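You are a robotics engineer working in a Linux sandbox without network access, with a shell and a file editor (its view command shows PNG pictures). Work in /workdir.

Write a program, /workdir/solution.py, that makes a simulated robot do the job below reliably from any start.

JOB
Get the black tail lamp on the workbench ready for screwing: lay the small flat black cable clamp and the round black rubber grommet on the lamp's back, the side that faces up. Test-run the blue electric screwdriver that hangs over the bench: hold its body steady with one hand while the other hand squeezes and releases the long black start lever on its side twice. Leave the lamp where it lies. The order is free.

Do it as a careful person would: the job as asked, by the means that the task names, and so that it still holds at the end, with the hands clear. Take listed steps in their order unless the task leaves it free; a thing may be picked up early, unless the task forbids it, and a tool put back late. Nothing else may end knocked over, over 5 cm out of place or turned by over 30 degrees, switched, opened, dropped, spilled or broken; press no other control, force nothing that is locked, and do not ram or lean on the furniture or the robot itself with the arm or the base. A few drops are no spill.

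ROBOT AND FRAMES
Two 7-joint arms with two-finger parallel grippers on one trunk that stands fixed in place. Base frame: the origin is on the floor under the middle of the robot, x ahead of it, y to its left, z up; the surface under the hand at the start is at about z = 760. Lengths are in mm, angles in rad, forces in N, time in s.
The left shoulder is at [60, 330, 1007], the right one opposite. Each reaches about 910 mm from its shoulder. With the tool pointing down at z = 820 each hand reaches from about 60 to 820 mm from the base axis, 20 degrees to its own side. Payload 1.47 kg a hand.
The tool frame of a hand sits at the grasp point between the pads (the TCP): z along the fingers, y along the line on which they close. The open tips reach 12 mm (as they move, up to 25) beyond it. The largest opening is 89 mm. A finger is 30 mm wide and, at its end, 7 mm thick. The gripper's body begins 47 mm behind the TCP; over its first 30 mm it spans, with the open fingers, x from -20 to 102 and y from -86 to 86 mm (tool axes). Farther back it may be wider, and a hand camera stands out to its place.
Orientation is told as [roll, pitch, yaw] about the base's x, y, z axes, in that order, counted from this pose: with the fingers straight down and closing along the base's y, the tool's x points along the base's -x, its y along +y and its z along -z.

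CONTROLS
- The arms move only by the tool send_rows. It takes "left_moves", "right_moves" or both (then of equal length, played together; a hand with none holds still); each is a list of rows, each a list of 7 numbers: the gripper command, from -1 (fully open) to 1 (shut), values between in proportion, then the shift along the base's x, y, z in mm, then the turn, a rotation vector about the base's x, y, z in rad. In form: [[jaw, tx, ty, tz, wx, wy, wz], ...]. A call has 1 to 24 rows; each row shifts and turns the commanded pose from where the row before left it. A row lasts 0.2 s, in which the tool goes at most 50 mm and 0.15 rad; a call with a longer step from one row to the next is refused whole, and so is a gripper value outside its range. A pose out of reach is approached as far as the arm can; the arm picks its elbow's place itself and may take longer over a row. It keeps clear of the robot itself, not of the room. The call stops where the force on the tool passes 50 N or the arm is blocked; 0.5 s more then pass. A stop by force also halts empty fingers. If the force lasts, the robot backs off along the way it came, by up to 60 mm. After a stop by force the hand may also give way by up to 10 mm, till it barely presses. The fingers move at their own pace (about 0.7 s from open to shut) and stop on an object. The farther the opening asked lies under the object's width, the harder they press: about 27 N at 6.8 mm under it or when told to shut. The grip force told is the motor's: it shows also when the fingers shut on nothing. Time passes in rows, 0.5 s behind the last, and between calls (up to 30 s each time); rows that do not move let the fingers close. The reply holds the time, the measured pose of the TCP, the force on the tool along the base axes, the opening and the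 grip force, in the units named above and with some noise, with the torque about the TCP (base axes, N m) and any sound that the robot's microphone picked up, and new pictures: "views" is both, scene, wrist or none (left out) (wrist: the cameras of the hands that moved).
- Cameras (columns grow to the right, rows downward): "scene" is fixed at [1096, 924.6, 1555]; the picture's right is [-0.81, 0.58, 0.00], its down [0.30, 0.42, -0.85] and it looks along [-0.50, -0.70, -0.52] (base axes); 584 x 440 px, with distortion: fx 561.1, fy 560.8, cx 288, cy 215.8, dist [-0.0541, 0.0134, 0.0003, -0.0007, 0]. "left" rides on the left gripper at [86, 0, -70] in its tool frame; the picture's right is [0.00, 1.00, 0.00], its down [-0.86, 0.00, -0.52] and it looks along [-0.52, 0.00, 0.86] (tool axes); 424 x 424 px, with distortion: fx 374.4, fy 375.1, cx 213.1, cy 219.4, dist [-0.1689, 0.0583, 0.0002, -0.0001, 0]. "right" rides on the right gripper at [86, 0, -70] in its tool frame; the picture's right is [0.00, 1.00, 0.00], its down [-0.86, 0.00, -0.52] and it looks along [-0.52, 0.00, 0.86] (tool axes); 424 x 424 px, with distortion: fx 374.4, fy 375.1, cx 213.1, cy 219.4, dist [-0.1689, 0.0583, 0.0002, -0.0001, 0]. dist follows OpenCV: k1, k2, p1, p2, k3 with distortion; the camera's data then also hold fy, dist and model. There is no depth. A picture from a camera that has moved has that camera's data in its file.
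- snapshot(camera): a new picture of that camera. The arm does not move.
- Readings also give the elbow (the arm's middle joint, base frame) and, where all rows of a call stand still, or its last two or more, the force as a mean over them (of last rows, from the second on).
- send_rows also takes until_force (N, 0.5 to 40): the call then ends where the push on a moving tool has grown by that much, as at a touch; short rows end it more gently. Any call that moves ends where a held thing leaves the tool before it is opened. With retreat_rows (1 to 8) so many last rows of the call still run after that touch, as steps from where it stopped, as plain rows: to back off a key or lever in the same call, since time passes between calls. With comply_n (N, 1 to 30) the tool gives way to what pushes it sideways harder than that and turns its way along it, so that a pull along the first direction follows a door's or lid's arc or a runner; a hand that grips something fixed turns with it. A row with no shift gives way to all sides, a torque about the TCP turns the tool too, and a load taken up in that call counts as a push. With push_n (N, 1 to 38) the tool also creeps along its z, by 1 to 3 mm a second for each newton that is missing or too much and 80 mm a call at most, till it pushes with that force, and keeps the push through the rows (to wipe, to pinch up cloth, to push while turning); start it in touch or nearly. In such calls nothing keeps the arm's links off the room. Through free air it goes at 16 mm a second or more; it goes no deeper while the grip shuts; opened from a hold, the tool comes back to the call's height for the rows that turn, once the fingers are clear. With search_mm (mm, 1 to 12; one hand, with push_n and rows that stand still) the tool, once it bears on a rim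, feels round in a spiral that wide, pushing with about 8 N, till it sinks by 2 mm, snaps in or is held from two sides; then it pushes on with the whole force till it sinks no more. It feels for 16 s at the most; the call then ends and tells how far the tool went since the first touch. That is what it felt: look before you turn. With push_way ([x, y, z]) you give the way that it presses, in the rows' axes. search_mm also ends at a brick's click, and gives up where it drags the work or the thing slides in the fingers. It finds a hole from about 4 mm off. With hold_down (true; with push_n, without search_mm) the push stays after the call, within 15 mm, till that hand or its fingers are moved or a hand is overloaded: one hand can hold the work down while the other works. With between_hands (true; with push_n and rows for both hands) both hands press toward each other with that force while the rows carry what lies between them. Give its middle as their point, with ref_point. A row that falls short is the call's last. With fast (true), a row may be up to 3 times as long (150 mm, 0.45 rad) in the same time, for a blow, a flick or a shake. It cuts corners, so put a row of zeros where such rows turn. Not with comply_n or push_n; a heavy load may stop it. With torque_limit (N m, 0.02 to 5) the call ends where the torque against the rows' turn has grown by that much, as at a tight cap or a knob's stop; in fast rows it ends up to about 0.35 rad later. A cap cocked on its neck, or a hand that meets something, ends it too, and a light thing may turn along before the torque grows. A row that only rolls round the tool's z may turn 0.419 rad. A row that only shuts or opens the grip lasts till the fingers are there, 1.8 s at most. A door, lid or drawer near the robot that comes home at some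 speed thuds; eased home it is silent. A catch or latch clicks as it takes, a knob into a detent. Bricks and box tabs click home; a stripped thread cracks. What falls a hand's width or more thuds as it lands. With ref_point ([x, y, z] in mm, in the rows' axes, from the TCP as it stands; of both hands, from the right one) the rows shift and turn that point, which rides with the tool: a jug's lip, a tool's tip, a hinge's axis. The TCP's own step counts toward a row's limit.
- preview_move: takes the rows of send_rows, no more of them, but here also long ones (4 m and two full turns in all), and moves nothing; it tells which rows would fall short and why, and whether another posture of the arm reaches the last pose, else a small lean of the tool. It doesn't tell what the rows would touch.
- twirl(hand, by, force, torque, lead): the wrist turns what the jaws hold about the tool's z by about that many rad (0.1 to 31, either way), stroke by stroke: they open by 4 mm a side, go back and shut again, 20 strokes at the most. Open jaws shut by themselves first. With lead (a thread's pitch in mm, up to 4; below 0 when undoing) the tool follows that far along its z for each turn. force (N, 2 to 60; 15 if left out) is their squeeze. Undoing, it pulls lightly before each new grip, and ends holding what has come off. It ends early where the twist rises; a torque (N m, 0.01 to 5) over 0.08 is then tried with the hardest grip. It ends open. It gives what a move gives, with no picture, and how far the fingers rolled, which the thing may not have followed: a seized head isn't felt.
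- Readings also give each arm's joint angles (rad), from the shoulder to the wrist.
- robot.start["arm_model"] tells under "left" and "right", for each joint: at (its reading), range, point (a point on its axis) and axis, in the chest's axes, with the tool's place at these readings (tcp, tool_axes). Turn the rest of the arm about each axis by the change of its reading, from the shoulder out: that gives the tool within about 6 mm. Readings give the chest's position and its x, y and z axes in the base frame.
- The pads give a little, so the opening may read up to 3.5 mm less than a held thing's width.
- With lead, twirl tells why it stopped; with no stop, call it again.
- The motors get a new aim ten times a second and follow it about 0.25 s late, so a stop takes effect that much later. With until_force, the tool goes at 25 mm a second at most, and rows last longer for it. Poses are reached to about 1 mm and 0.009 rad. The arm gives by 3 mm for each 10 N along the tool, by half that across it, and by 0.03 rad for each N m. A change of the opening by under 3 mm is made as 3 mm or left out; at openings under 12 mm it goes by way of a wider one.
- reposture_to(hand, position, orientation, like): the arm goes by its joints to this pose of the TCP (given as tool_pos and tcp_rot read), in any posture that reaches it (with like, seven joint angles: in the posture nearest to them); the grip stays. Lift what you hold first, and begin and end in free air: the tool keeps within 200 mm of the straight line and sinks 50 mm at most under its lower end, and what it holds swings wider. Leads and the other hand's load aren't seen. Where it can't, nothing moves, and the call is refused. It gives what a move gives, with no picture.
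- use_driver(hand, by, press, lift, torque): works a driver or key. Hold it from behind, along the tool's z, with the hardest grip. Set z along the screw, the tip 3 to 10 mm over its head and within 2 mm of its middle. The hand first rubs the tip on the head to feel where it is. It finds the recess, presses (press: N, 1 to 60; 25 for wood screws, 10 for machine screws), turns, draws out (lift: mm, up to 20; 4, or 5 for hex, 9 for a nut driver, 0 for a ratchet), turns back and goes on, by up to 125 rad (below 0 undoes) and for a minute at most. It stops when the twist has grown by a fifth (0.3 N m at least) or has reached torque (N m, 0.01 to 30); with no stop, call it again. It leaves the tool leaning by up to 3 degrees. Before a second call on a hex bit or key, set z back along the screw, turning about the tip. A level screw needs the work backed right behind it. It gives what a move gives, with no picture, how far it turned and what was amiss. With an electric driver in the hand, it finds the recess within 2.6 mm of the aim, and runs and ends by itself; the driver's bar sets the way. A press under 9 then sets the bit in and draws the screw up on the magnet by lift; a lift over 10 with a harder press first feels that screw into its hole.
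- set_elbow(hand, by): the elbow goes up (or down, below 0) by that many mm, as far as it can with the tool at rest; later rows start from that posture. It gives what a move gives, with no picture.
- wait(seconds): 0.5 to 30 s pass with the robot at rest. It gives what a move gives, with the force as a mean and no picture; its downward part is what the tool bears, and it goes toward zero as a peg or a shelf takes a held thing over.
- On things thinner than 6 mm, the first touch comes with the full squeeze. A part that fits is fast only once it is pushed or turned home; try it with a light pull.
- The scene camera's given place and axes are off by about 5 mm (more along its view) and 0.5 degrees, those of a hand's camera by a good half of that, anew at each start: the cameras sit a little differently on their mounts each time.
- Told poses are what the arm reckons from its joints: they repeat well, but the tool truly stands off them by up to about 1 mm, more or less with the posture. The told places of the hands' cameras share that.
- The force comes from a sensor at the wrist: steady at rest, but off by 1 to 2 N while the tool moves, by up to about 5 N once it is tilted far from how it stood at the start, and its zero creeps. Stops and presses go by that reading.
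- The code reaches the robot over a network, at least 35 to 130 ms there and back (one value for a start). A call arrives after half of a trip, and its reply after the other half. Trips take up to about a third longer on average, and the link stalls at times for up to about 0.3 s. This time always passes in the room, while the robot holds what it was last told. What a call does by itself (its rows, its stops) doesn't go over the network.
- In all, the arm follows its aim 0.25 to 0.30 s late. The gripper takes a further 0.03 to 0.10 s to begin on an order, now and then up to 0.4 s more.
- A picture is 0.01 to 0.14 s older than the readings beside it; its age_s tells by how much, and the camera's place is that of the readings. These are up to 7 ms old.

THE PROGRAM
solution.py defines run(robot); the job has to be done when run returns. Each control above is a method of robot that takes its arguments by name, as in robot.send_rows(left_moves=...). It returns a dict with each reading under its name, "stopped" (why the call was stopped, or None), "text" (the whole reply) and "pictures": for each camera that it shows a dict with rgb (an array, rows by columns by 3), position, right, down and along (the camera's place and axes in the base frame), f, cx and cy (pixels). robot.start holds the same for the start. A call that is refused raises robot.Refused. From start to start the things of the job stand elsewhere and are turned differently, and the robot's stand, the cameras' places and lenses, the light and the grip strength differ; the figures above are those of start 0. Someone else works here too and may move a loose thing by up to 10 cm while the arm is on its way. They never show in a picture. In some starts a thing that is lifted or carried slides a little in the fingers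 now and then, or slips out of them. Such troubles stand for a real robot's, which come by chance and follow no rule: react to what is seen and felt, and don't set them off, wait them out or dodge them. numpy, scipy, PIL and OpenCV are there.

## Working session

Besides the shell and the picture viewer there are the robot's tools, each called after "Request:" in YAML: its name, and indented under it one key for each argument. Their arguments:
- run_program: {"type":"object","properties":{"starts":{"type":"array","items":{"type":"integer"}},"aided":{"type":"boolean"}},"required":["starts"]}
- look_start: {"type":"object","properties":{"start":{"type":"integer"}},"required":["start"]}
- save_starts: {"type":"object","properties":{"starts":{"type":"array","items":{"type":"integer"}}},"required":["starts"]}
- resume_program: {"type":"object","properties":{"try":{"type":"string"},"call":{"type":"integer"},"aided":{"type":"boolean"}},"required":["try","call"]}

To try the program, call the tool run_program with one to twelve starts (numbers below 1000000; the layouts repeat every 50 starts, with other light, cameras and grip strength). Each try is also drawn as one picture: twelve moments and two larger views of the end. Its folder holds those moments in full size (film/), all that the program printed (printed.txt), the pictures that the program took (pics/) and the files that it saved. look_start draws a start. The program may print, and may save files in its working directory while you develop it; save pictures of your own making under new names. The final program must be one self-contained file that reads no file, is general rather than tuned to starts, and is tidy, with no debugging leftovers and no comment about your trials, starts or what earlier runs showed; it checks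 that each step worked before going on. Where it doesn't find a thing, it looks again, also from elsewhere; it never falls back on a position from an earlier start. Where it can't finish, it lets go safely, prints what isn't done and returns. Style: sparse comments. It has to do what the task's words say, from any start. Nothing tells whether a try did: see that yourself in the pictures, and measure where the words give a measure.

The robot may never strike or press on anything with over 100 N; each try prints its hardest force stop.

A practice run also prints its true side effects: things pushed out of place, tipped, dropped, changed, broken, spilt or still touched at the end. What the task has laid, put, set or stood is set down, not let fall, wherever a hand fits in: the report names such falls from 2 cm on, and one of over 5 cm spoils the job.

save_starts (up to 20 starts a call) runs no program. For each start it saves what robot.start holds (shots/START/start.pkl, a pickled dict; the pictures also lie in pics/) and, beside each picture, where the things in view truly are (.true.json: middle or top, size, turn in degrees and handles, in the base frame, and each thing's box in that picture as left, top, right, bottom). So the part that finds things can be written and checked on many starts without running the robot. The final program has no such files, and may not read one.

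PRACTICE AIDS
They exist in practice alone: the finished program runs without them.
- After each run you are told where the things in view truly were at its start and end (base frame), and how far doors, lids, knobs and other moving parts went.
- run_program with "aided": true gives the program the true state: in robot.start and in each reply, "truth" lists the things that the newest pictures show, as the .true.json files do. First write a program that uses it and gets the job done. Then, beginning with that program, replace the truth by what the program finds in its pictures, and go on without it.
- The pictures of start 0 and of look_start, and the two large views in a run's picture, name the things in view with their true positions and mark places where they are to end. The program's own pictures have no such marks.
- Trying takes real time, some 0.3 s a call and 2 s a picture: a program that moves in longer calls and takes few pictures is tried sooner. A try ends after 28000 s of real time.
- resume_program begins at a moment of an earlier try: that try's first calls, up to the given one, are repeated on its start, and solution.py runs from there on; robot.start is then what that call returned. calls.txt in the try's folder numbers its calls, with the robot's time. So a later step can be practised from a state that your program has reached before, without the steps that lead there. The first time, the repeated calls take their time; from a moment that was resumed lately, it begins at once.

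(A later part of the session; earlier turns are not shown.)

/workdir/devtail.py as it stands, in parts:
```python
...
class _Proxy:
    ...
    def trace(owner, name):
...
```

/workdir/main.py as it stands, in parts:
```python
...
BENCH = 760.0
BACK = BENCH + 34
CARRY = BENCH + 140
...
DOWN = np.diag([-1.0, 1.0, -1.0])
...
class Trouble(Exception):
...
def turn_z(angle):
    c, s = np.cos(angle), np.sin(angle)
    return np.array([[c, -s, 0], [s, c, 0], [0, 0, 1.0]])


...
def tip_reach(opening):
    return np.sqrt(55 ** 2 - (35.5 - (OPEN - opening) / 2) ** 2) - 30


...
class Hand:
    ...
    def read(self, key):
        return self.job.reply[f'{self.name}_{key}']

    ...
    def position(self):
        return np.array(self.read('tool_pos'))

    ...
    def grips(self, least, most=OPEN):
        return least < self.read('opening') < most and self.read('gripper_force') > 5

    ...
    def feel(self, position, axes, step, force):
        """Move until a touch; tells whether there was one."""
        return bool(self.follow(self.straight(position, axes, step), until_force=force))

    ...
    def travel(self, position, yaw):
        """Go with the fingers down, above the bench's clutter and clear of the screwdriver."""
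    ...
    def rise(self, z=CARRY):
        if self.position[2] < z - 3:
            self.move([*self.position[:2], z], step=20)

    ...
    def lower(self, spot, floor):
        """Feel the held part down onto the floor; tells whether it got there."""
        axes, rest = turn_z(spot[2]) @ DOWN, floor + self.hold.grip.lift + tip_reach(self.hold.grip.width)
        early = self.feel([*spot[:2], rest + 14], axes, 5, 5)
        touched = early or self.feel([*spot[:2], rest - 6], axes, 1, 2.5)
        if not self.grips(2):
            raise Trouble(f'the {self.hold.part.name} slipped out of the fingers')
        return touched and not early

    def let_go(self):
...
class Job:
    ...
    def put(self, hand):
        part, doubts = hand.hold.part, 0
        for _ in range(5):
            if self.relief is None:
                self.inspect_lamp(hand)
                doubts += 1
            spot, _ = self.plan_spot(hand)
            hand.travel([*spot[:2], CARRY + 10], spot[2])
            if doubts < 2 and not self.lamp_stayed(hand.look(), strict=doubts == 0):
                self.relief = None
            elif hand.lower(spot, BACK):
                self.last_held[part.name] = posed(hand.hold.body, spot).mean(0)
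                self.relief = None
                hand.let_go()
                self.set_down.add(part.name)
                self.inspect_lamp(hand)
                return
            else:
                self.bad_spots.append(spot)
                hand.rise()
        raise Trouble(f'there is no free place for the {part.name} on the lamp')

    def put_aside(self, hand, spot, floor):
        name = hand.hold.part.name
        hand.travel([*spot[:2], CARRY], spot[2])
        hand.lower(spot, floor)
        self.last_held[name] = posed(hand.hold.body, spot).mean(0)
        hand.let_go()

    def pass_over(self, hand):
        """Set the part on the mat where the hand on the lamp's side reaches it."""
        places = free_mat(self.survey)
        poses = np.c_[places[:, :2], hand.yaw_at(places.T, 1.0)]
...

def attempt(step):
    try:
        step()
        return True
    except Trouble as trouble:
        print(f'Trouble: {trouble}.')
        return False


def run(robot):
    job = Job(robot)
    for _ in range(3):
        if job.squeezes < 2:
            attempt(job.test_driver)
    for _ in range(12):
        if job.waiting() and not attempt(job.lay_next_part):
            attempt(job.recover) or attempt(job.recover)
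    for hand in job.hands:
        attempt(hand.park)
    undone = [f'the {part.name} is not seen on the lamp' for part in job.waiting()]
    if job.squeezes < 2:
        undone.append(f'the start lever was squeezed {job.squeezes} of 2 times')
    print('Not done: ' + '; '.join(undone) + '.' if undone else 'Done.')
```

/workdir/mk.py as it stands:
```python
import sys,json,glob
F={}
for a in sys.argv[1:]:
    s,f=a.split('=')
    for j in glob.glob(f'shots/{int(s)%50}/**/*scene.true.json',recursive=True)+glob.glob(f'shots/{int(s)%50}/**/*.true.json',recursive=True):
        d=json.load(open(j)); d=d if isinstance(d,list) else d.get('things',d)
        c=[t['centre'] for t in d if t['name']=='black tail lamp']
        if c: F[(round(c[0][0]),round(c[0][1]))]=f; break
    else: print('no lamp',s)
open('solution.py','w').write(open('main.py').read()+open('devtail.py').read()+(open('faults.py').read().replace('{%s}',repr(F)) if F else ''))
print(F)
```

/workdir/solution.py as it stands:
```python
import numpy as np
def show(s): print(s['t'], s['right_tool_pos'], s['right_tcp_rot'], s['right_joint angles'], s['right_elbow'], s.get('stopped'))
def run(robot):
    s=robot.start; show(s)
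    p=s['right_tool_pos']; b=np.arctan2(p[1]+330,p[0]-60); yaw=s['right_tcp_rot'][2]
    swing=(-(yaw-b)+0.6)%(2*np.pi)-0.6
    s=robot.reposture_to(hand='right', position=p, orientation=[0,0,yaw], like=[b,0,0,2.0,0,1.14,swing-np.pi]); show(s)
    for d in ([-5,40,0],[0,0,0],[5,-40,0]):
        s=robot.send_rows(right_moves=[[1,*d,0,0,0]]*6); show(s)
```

View /workdir/v/a.png

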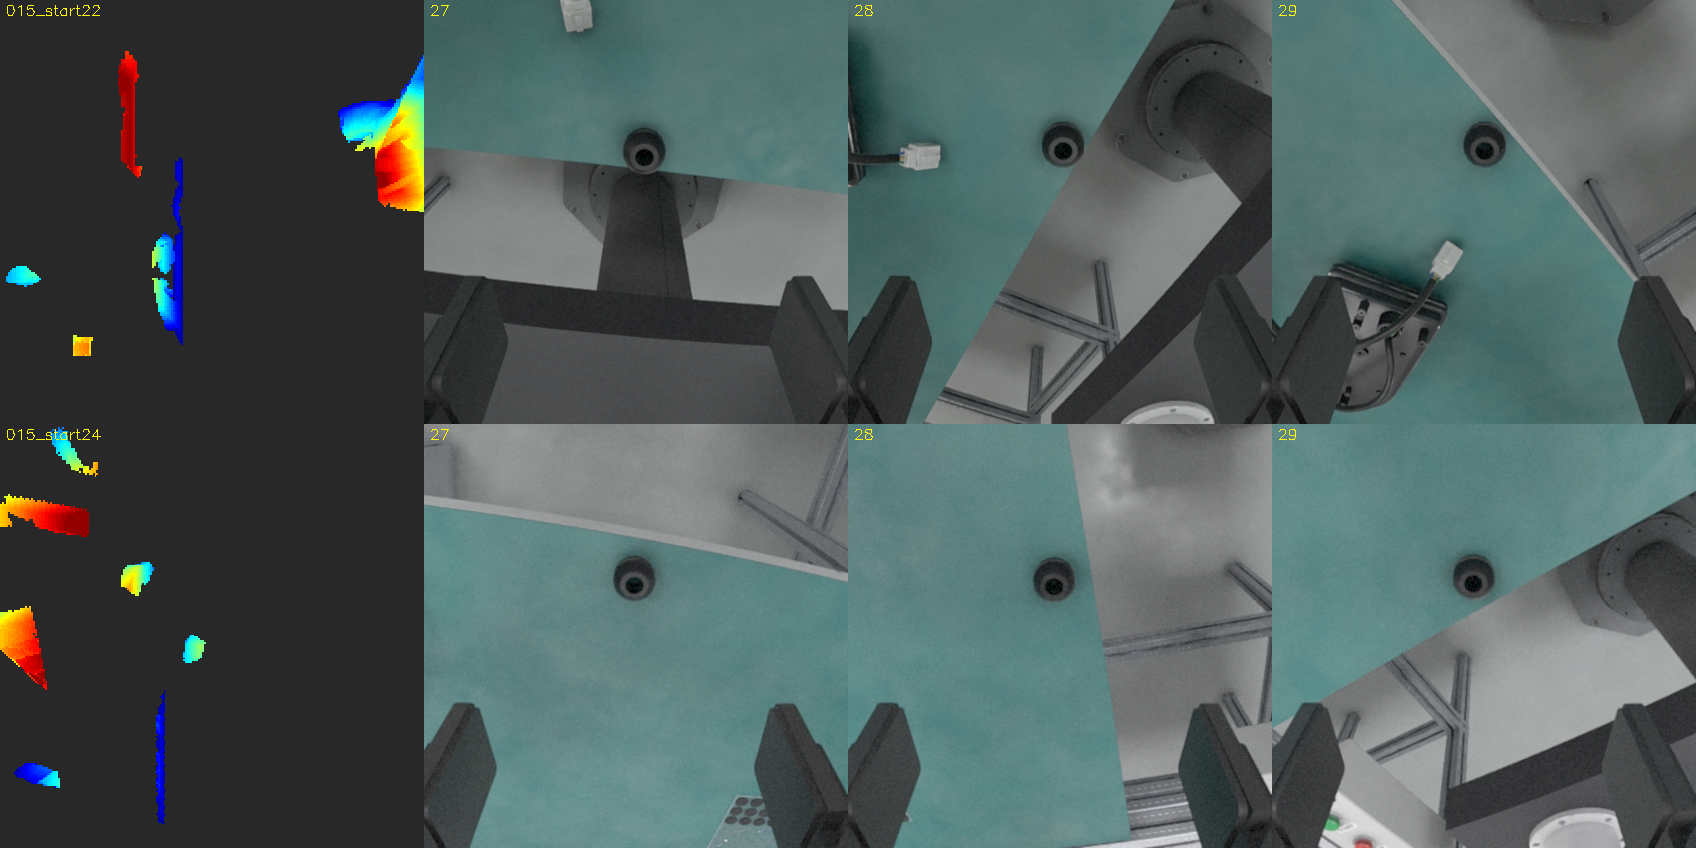

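```bash
cd /workdir && python - <<'E'
s=open('main.py').read()
s=s.replace('''        """Feel the held part down onto the floor; tells whether it got there."""
        axes, rest = turn_z(spot[2]) @ DOWN, floor + self.hold.grip.lift + tip_reach(self.hold.grip.width)
        early = self.feel([*spot[:2], rest + 14], axes, 5, 5)
        touched = early or self.feel([*spot[:2], rest - 6], axes, 1, 2.5)
        if not self.grips(2):
            raise Trouble(f'the {self.hold.part.name} slipped out of the fingers')
        return touched and not early
''','''        """Feel the held part down; gives how far above the floor it came to rest (infinite without a touch)."""
        axes, rest = turn_z(spot[2]) @ DOWN, floor + self.hold.grip.lift + tip_reach(self.hold.grip.width)
        touched = self.feel([*spot[:2], rest + 14], axes, 5, 5) or self.feel([*spot[:2], rest - 6], axes, 1, 2.5)
        if not self.grips(2):
            raise Trouble(f'the {self.hold.part.name} slipped out of the fingers')
        return self.position[2] - rest if touched else np.inf
''')
s=s.replace("            elif hand.lower(spot, BACK):\n","            elif hand.lower(spot, BACK) < 11:\n")
s=s.replace('''        hand.travel([*spot[:2], CARRY], spot[2])
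        hand.lower(spot, floor)
        self.last_held[name]''','''        try:
            hand.travel([*spot[:2], CARRY], spot[2])
        except Trouble:
            spot, floor = np.r_[hand.position[:2], hand.yaw], BENCH
        if np.isinf(hand.lower(spot, floor)):
            hand.rise()
            raise Trouble(f'there was nothing to set the {name} on')
        self.last_held[name]''')
s=s.replace('''def attempt(step):
    try:
        step()
        return True
    except Trouble as trouble:
        print(f'Trouble: {trouble}.')
        return False
''','''def attempt(step, times=1):
    for _ in range(times):
        try:
            step()
            return True
        except Trouble as trouble:
            print(f'Trouble: {trouble}.')
    return False
''')
s=s.replace("attempt(job.recover) or attempt(job.recover)","attempt(job.recover, times=2)")
open('main.py','w').write(s)
E
python mk.py
```

```text
{}
```

Request:
run_program:
  starts: [79,81,50,52,54,55,56,57]

```text
start 79: the program ran to its end; ended at 225 s after 122 calls; force stops 0; side effects: none; picture: runs/019_start79/film.png
truly, at the start (base frame, mm): rubber grommet middle [440.0, 285.0, 769.0], turned -103.0 degrees; black tail lamp middle [426.0, 150.0, 784.0], turned 152.0 degrees; black cable clamp middle [465.0, -136.0, 763.0], turned -15.0 degrees; electric screwdriver middle [733.0, 70.0, 944.0], turned -95.0 degrees; driver start lever middle [747.0, 57.0, 927.0], turned to -0.0 degrees (shut 0.0, open 4.0); lamp lead middle [457.0, 126.0, 800.0]; connector latch middle [332.0, 74.0, 776.0], turned to -0.0 degrees (shut 0.0, open 4.0); white connector middle [335.0, 80.0, 777.0], turned 160.0 degrees; round foam pad middle [597.0, 407.0, 762.0], turned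 -102.0 degrees; round foam pad middle [597.0, 424.0, 762.0], turned -102.0 degrees; round foam pad middle [597.0, 441.0, 762.0], turned -102.0 degrees; round foam pad middle [614.0, 407.0, 762.0], turned -102.0 degrees; round foam pad middle [614.0, 424.0, 762.0], turned -102.0 degrees; round foam pad middle [597.0, 458.0, 762.0], turned -102.0 degrees; direction switch middle [739.0, 86.0, 971.0], slid to 0.0 (shut 0.0, open 7.0); round foam pad middle [614.0, 441.0, 762.0], turned -102.0 degrees
truly, at the end (base frame, mm): rubber grommet middle [450.0, 153.0, 803.0], turned 7.0 degrees; black tail lamp middle [426.0, 150.0, 784.0], turned 152.0 degrees; black cable clamp middle [424.0, 124.0, 797.0], turned 45.0 degrees; electric screwdriver middle [733.0, 70.0, 944.0], turned -95.0 degrees; driver start lever middle [746.0, 57.0, 927.0], turned to -0.0 degrees (shut 0.0, open 4.0); green start button middle [220.0, 543.0, 767.0], slid to -0.0 (shut 0.0, open 4.0); red stop button middle [165.0, 543.0, 767.0], slid to -0.0 (shut 0.0, open 4.0); belt speed dial middle [95.0, 543.0, 769.0], turned to 0.0 degrees (shut 0.0, open 120.0)
truly, parts that move: driver start lever turns from 0 (shut) to 4 (open) degrees: -0 at the start, -0 to 4 on the way, -0 at the end; connector latch turns from 0 (shut) to 4 (open) degrees: -0 at the start, -0 to -0 on the way, -0 at the end; direction switch slides from 0 (shut) to 7 (open) mm: 0 at the start, 0 to 0 on the way, 0 at the end; torque ring turns from 0 (shut) to 180 (open) degrees: 90 at the start, 90 to 90 on the way, 90 at the end; driver bit turns from 0 (shut) to 360 (open) degrees: 0 at the start, 0 to 23205.9 on the way, 23205.9 at the end; green start button slides from 0 (shut) to 4 (open) mm: -0 at the start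, -0 to -0 on the way, -0 at the end; red stop button slides from 0 (shut) to 4 (open) mm: -0 at the start, -0 to -0 on the way, -0 at the end; belt speed dial turns from 0 (shut) to 120 (open) degrees: 0 at the start, 0 to 0 on the way, 0 at the end
Done.

start 81: the program ran to its end; ended at 223 s after 122 calls; force stops 0; side effects: none; picture: runs/019_start81/film.png
truly, at the start (base frame, mm): rubber grommet middle [650.0, 164.0, 769.0], turned -32.0 degrees; black tail lamp middle [553.0, 45.0, 784.0], turned -3.0 degrees; black cable clamp middle [579.0, -309.0, 763.0], turned 162.0 degrees; electric screwdriver middle [783.0, 70.0, 944.0], turned -95.0 degrees; driver start lever middle [797.0, 57.0, 927.0], turned to -0.0 degrees (shut 0.0, open 4.0); lamp lead middle [541.0, 86.0, 800.0]; white connector middle [630.0, 9.0, 776.0], turned -139.0 degrees; direction switch middle [789.0, 86.0, 971.0], slid to 0.0 (shut 0.0, open 7.0); blue parts tray middle [735.0, -285.0, 774.0], turned -90.0 degrees
truly, at the end (base frame, mm): rubber grommet middle [552.0, 23.0, 803.0], turned 89.0 degrees; black tail lamp middle [553.0, 45.0, 784.0], turned -3.0 degrees; black cable clamp middle [536.0, 74.0, 797.0], turned -165.0 degrees; electric screwdriver middle [784.0, 71.0, 944.0], turned -96.0 degrees; driver start lever middle [797.0, 58.0, 926.0], turned to -0.0 degrees (shut 0.0, open 4.0); green start button middle [270.0, 543.0, 767.0], slid to -0.0 (shut 0.0, open 4.0); red stop button middle [215.0, 543.0, 767.0], slid to -0.0 (shut 0.0, open 4.0); belt speed dial middle [145.0, 543.0, 769.0], turned to 0.0 degrees (shut 0.0, open 120.0)
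truly, parts that move: driver start lever turns from 0 (shut) to 4 (open) degrees: -0 at the start, -0 to 4 on the way, -0 at the end; direction switch slides from 0 (shut) to 7 (open) mm: 0 at the start, 0 to 0 on the way, 0 at the end; green start button slides from 0 (shut) to 4 (open) mm: -0 at the start, -0 to -0 on the way, -0 at the end; red stop button slides from 0 (shut) to 4 (open) mm: -0 at the start, -0 to -0 on the way, -0 at the end; torque ring turns from 0 (shut) to 180 (open) degrees: 90 at the start, 90 to 90 on the way, 90 at the end; driver bit turns from 0 (shut) to 360 (open) degrees: 0 at the start, 0 to 20584.4 on the way, 20584.4 at the end; belt speed dial turns from 0 (shut) to 120 (open) degrees: 0 at the start, 0 to 0 on the way, 0 at the end; connector latch turns from 0 (shut) to 4 (open) degrees: -0 at the start, -0 to -0 on the way, -0 at the end
Done.

start 50: the program ran to its end; ended at 198 s after 119 calls; force stops 0; side effects: none; picture: runs/019_start50/film.png
truly, at the start (base frame, mm): rubber grommet middle [401.0, -56.0, 769.0], turned 53.0 degrees; black tail lamp middle [562.0, 271.0, 784.0], turned -40.0 degrees; black cable clamp middle [566.0, 141.0, 763.0], turned 100.0 degrees; electric screwdriver middle [733.0, 120.0, 944.0], turned -95.0 degrees; driver start lever middle [747.0, 108.0, 927.0], turned to -0.0 degrees (shut 0.0, open 4.0); direction switch middle [739.0, 136.0, 971.0], slid to 0.0 (shut 0.0, open 7.0)
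truly, at the end (base frame, mm): rubber grommet middle [570.0, 262.0, 803.0], turned -163.0 degrees; black tail lamp middle [562.0, 271.0, 784.0], turned -40.0 degrees; black cable clamp middle [558.0, 298.0, 797.0], turned 135.0 degrees; electric screwdriver middle [734.0, 120.0, 945.0], turned -95.0 degrees; driver start lever middle [747.0, 108.0, 927.0], turned to -0.0 degrees (shut 0.0, open 4.0); green start button middle [220.0, 593.0, 767.0], slid to -0.0 (shut 0.0, open 4.0); red stop button middle [165.0, 593.0, 767.0], slid to -0.0 (shut 0.0, open 4.0); belt speed dial middle [95.0, 593.0, 769.0], turned to 0.0 degrees (shut 0.0, open 120.0)
truly, parts that move: driver start lever turns from 0 (shut) to 4 (open) degrees: -0 at the start, -0 to 4 on the way, -0 at the end; direction switch slides from 0 (shut) to 7 (open) mm: 0 at the start, 0 to 0 on the way, 0 at the end; torque ring turns from 0 (shut) to 180 (open) degrees: 90 at the start, 90 to 90 on the way, 90 at the end; driver bit turns from 0 (shut) to 360 (open) degrees: 0 at the start, 0 to 21001.5 on the way, 21001.5 at the end; tool drawer slides from 0 (shut) to 270 (open) mm: 0 at the start, 0 to 0 on the way, 0 at the end; red stop button slides from 0 (shut) to 4 (open) mm: -0 at the start, -0 to -0 on the way, -0 at the end; belt speed dial turns from 0 (shut) to 120 (open) degrees: 0 at the start, 0 to 0 on the way, 0 at the end; green start button slides from 0 (shut) to 4 (open) mm: -0 at the start, -0 to -0 on the way, -0 at the end
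Done.

start 52: the program ran to its end; ended at 244 s after 135 calls; force stops 0; side effects: none; picture: runs/019_start52/film.png
truly, at the start (base frame, mm): rubber grommet middle [447.0, 146.0, 769.0], turned -113.0 degrees; black tail lamp middle [452.0, 0.0, 784.0], turned 99.0 degrees; black cable clamp middle [568.0, -383.0, 763.0], turned -155.0 degrees; electric screwdriver middle [733.0, 70.0, 944.0], turned -95.0 degrees; driver start lever middle [747.0, 57.0, 927.0], turned to -0.0 degrees (shut 0.0, open 4.0); connector latch middle [389.0, -94.0, 776.0], turned to -0.0 degrees (shut 0.0, open 4.0); white connector middle [391.0, -89.0, 776.0], turned 156.0 degrees; lamp lead middle [482.0, -16.0, 806.0]; direction switch middle [739.0, 86.0, 971.0], slid to 0.0 (shut 0.0, open 7.0); blue parts tray middle [685.0, -285.0, 774.0], turned -90.0 degrees
truly, at the end (base frame, mm): rubber grommet middle [464.0, -4.0, 803.0], turned -10.0 degrees; black tail lamp middle [452.0, 0.0, 784.0], turned 99.0 degrees; black cable clamp middle [427.0, -9.0, 797.0], turned -165.0 degrees; electric screwdriver middle [734.0, 70.0, 944.0], turned -95.0 degrees; driver start lever middle [747.0, 58.0, 927.0], turned to -0.0 degrees (shut 0.0, open 4.0); green start button middle [220.0, 543.0, 767.0], slid to -0.0 (shut 0.0, open 4.0); red stop button middle [165.0, 543.0, 767.0], slid to -0.0 (shut 0.0, open 4.0); belt speed dial middle [95.0, 543.0, 769.0], turned to 0.0 degrees (shut 0.0, open 120.0)
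truly, parts that move: driver start lever turns from 0 (shut) to 4 (open) degrees: -0 at the start, -0 to 4 on the way, -0 at the end; connector latch turns from 0 (shut) to 4 (open) degrees: -0 at the start, -0 to -0 on the way, -0 at the end; direction switch slides from 0 (shut) to 7 (open) mm: 0 at the start, 0 to 0 on the way, 0 at the end; torque ring turns from 0 (shut) to 180 (open) degrees: 90 at the start, 90 to 90 on the way, 90 at the end; driver bit turns from 0 (shut) to 360 (open) degrees: 0 at the start, 0 to 22431.4 on the way, 22431.4 at the end; green start button slides from 0 (shut) to 4 (open) mm: -0 at the start, -0 to -0 on the way, -0 at the end; red stop button slides from 0 (shut) to 4 (open) mm: -0 at the start, -0 to -0 on the way, -0 at the end; belt speed dial turns from 0 (shut) to 120 (open) degrees: 0 at the start, 0 to 0 on the way, 0 at the end
Done.

start 54: the program ran to its end; ended at 219 s after 122 calls; force stops 0; side effects: none; picture: runs/019_start54/film.png
truly, at the start (base frame, mm): rubber grommet middle [464.0, 210.0, 769.0], turned 113.0 degrees; black tail lamp middle [560.0, 45.0, 784.0], turned 174.0 degrees; black cable clamp middle [568.0, -79.0, 763.0], turned 20.0 degrees; electric screwdriver middle [735.0, 71.0, 944.0], turned -96.0 degrees; driver start lever middle [748.0, 58.0, 927.0], turned to -0.0 degrees (shut 0.0, open 4.0); lamp lead middle [641.0, 12.0, 808.0]
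truly, at the end (base frame, mm): rubber grommet middle [559.0, 69.0, 803.0], turned -143.0 degrees; black tail lamp middle [560.0, 45.0, 784.0], turned 174.0 degrees; black cable clamp middle [582.0, 19.0, 797.0], turned 30.0 degrees; electric screwdriver middle [733.0, 70.0, 944.0], turned -95.0 degrees; driver start lever middle [746.0, 58.0, 927.0], turned to -0.0 degrees (shut 0.0, open 4.0); green start button middle [220.0, 543.0, 767.0], slid to -0.0 (shut 0.0, open 4.0); red stop button middle [165.0, 543.0, 767.0], slid to -0.0 (shut 0.0, open 4.0); belt speed dial middle [95.0, 543.0, 769.0], turned to 0.0 degrees (shut 0.0, open 120.0)
truly, parts that move: driver start lever turns from 0 (shut) to 4 (open) degrees: -0 at the start, -0 to 4 on the way, -0 at the end; direction switch slides from 0 (shut) to 7 (open) mm: 0 at the start, 0 to 0 on the way, 0 at the end; torque ring turns from 0 (shut) to 180 (open) degrees: 90 at the start, 90 to 90 on the way, 90 at the end; driver bit turns from 0 (shut) to 360 (open) degrees: 0 at the start, 0 to 21120.6 on the way, 21120.6 at the end; green start button slides from 0 (shut) to 4 (open) mm: -0 at the start, -0 to -0 on the way, -0 at the end; connector latch turns from 0 (shut) to 4 (open) degrees: -0 at the start, -0 to -0 on the way, -0 at the end; red stop button slides from 0 (shut) to 4 (open) mm: -0 at the start, -0 to -0 on the way, -0 at the end; belt speed dial turns from 0 (shut) to 120 (open) degrees: 0 at the start, 0 to 0 on the way, 0 at the end
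Done.

start 55: the program ran to its end; ended at 216 s after 121 calls; force stops 0; side effects: none; picture: runs/019_start55/film.png
truly, at the start (base frame, mm): rubber grommet middle [398.0, 222.0, 769.0], turned 154.0 degrees; black tail lamp middle [429.0, 1.0, 784.0], turned 37.0 degrees; black cable clamp middle [403.0, -167.0, 763.0], turned 28.0 degrees; electric screwdriver middle [733.0, 70.0, 944.0], turned -95.0 degrees; driver start lever middle [747.0, 58.0, 927.0], turned to -0.0 degrees (shut 0.0, open 4.0); lamp lead middle [419.0, 13.0, 812.0]; direction switch middle [739.0, 86.0, 971.0], slid to 0.0 (shut 0.0, open 7.0); white connector middle [548.0, 47.0, 775.0], turned -78.0 degrees; torque ring middle [732.0, 68.0, 834.0], turned to 90.0 degrees (shut 0.0, open 180.0); round foam pad middle [597.0, 408.0, 762.0], turned -102.0 degrees; driver bit middle [732.0, 67.0, 805.0], turned to 0.0 degrees (shut 0.0, open 360.0); round foam pad middle [614.0, 408.0, 762.0], turned -102.0 degrees; round foam pad middle [597.0, 425.0, 762.0], turned -102.0 degrees; round foam pad middle [631.0, 407.0, 762.0], turned -102.0 degrees; round foam pad middle [614.0, 425.0, 762.0], turned -102.0 degrees; round foam pad middle [597.0, 442.0, 762.0], turned -102.0 degrees
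truly, at the end (base frame, mm): rubber grommet middle [398.0, 12.0, 803.0], turned -111.0 degrees; black tail lamp middle [429.0, 1.0, 784.0], turned 37.0 degrees; black cable clamp middle [413.0, -7.0, 797.0], turned 105.0 degrees; electric screwdriver middle [734.0, 71.0, 944.0], turned -96.0 degrees; driver start lever middle [747.0, 58.0, 926.0], turned to -0.0 degrees (shut 0.0, open 4.0)
truly, parts that move: driver start lever turns from 0 (shut) to 4 (open) degrees: -0 at the start, -0 to 4 on the way, -0 at the end; direction switch slides from 0 (shut) to 7 (open) mm: 0 at the start, 0 to 0 on the way, 0 at the end; torque ring turns from 0 (shut) to 180 (open) degrees: 90 at the start, 90 to 90 on the way, 90 at the end; driver bit turns from 0 (shut) to 360 (open) degrees: 0 at the start, 0 to 21954.8 on the way, 21954.8 at the end; connector latch turns from 0 (shut) to 4 (open) degrees: -0 at the start, -0 to -0 on the way, -0 at the end; tool drawer slides from 0 (shut) to 270 (open) mm: 0 at the start, 0 to 0 on the way, 0 at the end; green start button slides from 0 (shut) to 4 (open) mm: -0 at the start, -0 to -0 on the way, -0 at the end; red stop button slides from 0 (shut) to 4 (open) mm: -0 at the start, -0 to -0 on the way, -0 at the end
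Done.

start 56: the program ran to its end; ended at 253 s after 141 calls; force stops 0; side effects: none; picture: runs/019_start56/film.png
truly, at the start (base frame, mm): rubber grommet middle [432.0, 320.0, 769.0], turned -60.0 degrees; black tail lamp middle [592.0, -41.0, 784.0], turned -103.0 degrees; black cable clamp middle [468.0, -260.0, 763.0], turned -65.0 degrees; electric screwdriver middle [783.0, 120.0, 944.0], turned -95.0 degrees; driver start lever middle [797.0, 107.0, 927.0], turned to -0.0 degrees (shut 0.0, open 4.0); lamp lead middle [661.0, 15.0, 802.0]
truly, at the end (base frame, mm): rubber grommet middle [570.0, -27.0, 803.0], turned -71.0 degrees; black tail lamp middle [592.0, -41.0, 784.0], turned -103.0 degrees; black cable clamp middle [584.0, -57.0, 797.0], turned -60.0 degrees; electric screwdriver middle [784.0, 120.0, 945.0], turned -95.0 degrees; driver start lever middle [797.0, 108.0, 927.0], turned to -0.0 degrees (shut 0.0, open 4.0); green start button middle [270.0, 593.0, 767.0], slid to -0.0 (shut 0.0, open 4.0); red stop button middle [215.0, 593.0, 767.0], slid to -0.0 (shut 0.0, open 4.0); belt speed dial middle [145.0, 593.0, 769.0], turned to 0.0 degrees (shut 0.0, open 120.0)
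truly, parts that move: driver start lever turns from 0 (shut) to 4 (open) degrees: -0 at the start, -0 to 4 on the way, -0 at the end; torque ring turns from 0 (shut) to 180 (open) degrees: 90 at the start, 90 to 90 on the way, 90 at the end; direction switch slides from 0 (shut) to 7 (open) mm: 0 at the start, 0 to 0 on the way, 0 at the end; driver bit turns from 0 (shut) to 360 (open) degrees: 0 at the start, 0 to 22133.5 on the way, 22133.5 at the end; green start button slides from 0 (shut) to 4 (open) mm: -0 at the start, -0 to -0 on the way, -0 at the end; red stop button slides from 0 (shut) to 4 (open) mm: -0 at the start, -0 to -0 on the way, -0 at the end; belt speed dial turns from 0 (shut) to 120 (open) degrees: 0 at the start, 0 to 0 on the way, 0 at the end; connector latch turns from 0 (shut) to 4 (open) degrees: -0 at the start, -0 to -0 on the way, -0 at the end
Done.

start 57: the program ran to its end; ended at 218 s after 124 calls; force stops 0; side effects: none; picture: runs/019_start57/film.png
truly, at the start (base frame, mm): rubber grommet middle [434.0, 347.0, 769.0], turned 137.0 degrees; black tail lamp middle [497.0, -107.0, 784.0], turned -83.0 degrees; black cable clamp middle [379.0, -160.0, 763.0], turned 127.0 degrees; electric screwdriver middle [733.0, 120.0, 944.0], turned -95.0 degrees; driver start lever middle [747.0, 107.0, 927.0], turned to -0.0 degrees (shut 0.0, open 4.0); lamp lead middle [559.0, -39.0, 812.0]; white connector middle [569.0, 93.0, 776.0], turned 31.0 degrees
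truly, at the end (base frame, mm): rubber grommet middle [484.0, -119.0, 803.0], turned -172.0 degrees; black tail lamp middle [497.0, -107.0, 784.0], turned -83.0 degrees; black cable clamp middle [483.0, -89.0, 797.0], turned -90.0 degrees; electric screwdriver middle [732.0, 120.0, 944.0], turned -95.0 degrees; driver start lever middle [746.0, 107.0, 926.0], turned to -0.0 degrees (shut 0.0, open 4.0); green start button middle [220.0, 593.0, 767.0], slid to -0.0 (shut 0.0, open 4.0); red stop button middle [165.0, 593.0, 767.0], slid to -0.0 (shut 0.0, open 4.0); belt speed dial middle [95.0, 593.0, 769.0], turned to 0.0 degrees (shut 0.0, open 120.0)
truly, parts that move: driver start lever turns from 0 (shut) to 4 (open) degrees: -0 at the start, -0 to 4 on the way, -0 at the end; torque ring turns from 0 (shut) to 180 (open) degrees: 90 at the start, 90 to 90 on the way, 90 at the end; direction switch slides from 0 (shut) to 7 (open) mm: 0 at the start, 0 to 0 on the way, 0 at the end; connector latch turns from 0 (shut) to 4 (open) degrees: -0 at the start, -0 to -0 on the way, -0 at the end; driver bit turns from 0 (shut) to 360 (open) degrees: 0 at the start, 0 to 20822.7 on the way, 20822.7 at the end; green start button slides from 0 (shut) to 4 (open) mm: -0 at the start, -0 to -0 on the way, -0 at the end; red stop button slides from 0 (shut) to 4 (open) mm: -0 at the start, -0 to -0 on the way, -0 at the end; belt speed dial turns from 0 (shut) to 120 (open) degrees: 0 at the start, 0 to 0 on the way, 0 at the end
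Done.
```

View /workdir/runs/019_start55/film.png

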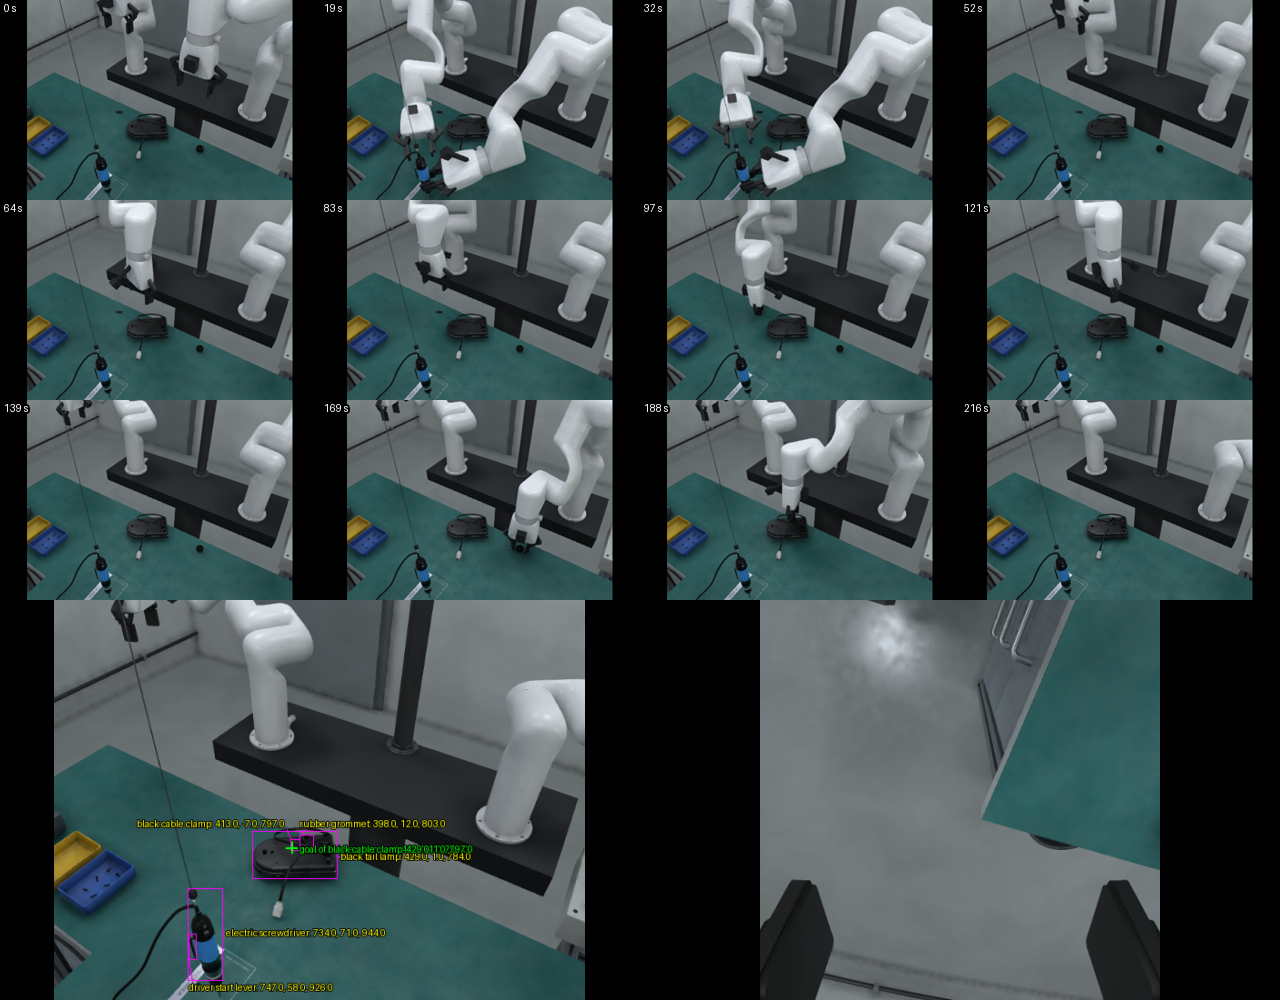

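```bash
cd /workdir && python rs.py 019; cat runs/019_start55/printed.txt; for r in runs/019*; do echo $r $(grep -c ' n0 ' $r/trace.txt) $(python - <<E
import re
q=[[float(x) for x in m.split(',')] for m in re.findall(r'q\[(.*?)\]',open('$r/trace.txt').read())]
e=[[float(x) for x in m.split(',')] for m in re.findall(r' e\[(.*?)\]',open('$r/trace.txt').read())]
import numpy as np
q=np.array(q); print(q.min(0).tolist(), q.max(0).tolist(), np.min(e,0))
E
); done
```

```text
019_start50 room [11, 26] mark [7, 8] err [] tilt [] F [0.3, 0.3] [2.57, 2.48, 1.81] 
019_start52 room [17, 14] mark [5, 6, 5] err [] tilt [] F [0.3, 0.5] [2.84, 2.71, 2.83, 1.83] 
019_start54 room [15, 55] mark [4, 4] err [] tilt [] F [0.1, 0.4] [2.15, 2.0, 1.74] 
019_start55 room [28, 46] mark [0, 0] err [] tilt [] F [0.4, 0.3] [2.19, 2.09, 1.3] 
019_start56 room [46, 29] mark [2, 2, 2] err [] tilt [] F [0.4, 0.5] [2.16, 1.45, 1.39, 1.77] 
019_start57 room [14, 72] mark [5, 4] err [] tilt [] F [0.4, 0.4] [2.47, 2.46, 1.78] 
019_start79 room [133, 8] mark [1, 1] err [] tilt [] F [0.7, 0.2] [3.09, 1.84, 1.67] 
019_start81 room [32, 32] mark [3, 3] err [] tilt [] F [0.2, 0.4] [2.59, 2.98, 1.57] 
Done.
runs/019_start50 6 [-0.24, -1.22, -0.78, 1.37, -0.71, 0.41, -2.86] [0.87, 0.83, 0.75, 2.97, 2.55, 1.98, 2.03] [-147. -424. 1146.]
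runs/019_start52 5 [-0.33, -1.44, -0.88, 1.52, -0.82, 0.47, -2.87] [1.16, 0.73, 0.63, 2.97, 2.61, 2.22, 2.05] [-146. -497. 1087.]
runs/019_start54 6 [-0.01, -1.28, -0.7, 1.14, -0.74, 0.47, -2.88] [1.06, 0.73, 0.44, 2.97, 2.61, 2.04, 1.95] [-147. -555. 1130.]
runs/019_start55 5 [0.02, -1.46, -0.78, 1.53, -0.84, 0.47, -2.82] [1.27, 0.73, 0.28, 2.97, 2.52, 2.24, 2.03] [-146. -583. 1081.]
runs/019_start56 10 [-0.44, -1.37, -0.78, 0.93, -0.79, 0.36, -2.81] [1.04, 1.0, 0.73, 2.97, 2.5, 2.13, 2.04] [-147. -418. 1107.]
runs/019_start57 6 [-0.24, -1.33, -0.83, 1.23, -0.77, 0.43, -2.86] [1.31, 0.82, 0.5, 2.97, 2.54, 2.09, 2.02] [-145. -558. 1118.]
runs/019_start79 6 [-0.02, -1.49, -0.74, 1.31, -0.84, 0.47, -2.93] [1.4, 0.74, 0.35, 2.98, 2.7, 2.28, 2.0] [-147. -607. 1074.]
runs/019_start81 6 [0.01, -1.33, -0.77, 1.2, -0.77, 0.4, -2.92] [1.09, 0.88, 0.36, 2.98, 2.49, 2.09, 1.97] [-148. -570. 1117.]
```

```bash
cd /workdir && python mk.py "29=drop clamp 0.3 64 0" "31=drop grommet 1.0 0 0" "12=relay" "25=staleguess" "16=drop grommet 0.5 -70 20" "9=drop clamp 1.0 0 0"
```

```text
{(426, 150): 'drop clamp 0.3 64 0', (553, 45): 'drop grommet 1.0 0 0', (568, 190): 'relay', (519, -178): 'staleguess', (592, 125): 'drop grommet 0.5 -70 20', (523, -76): 'drop clamp 1.0 0 0'}
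```

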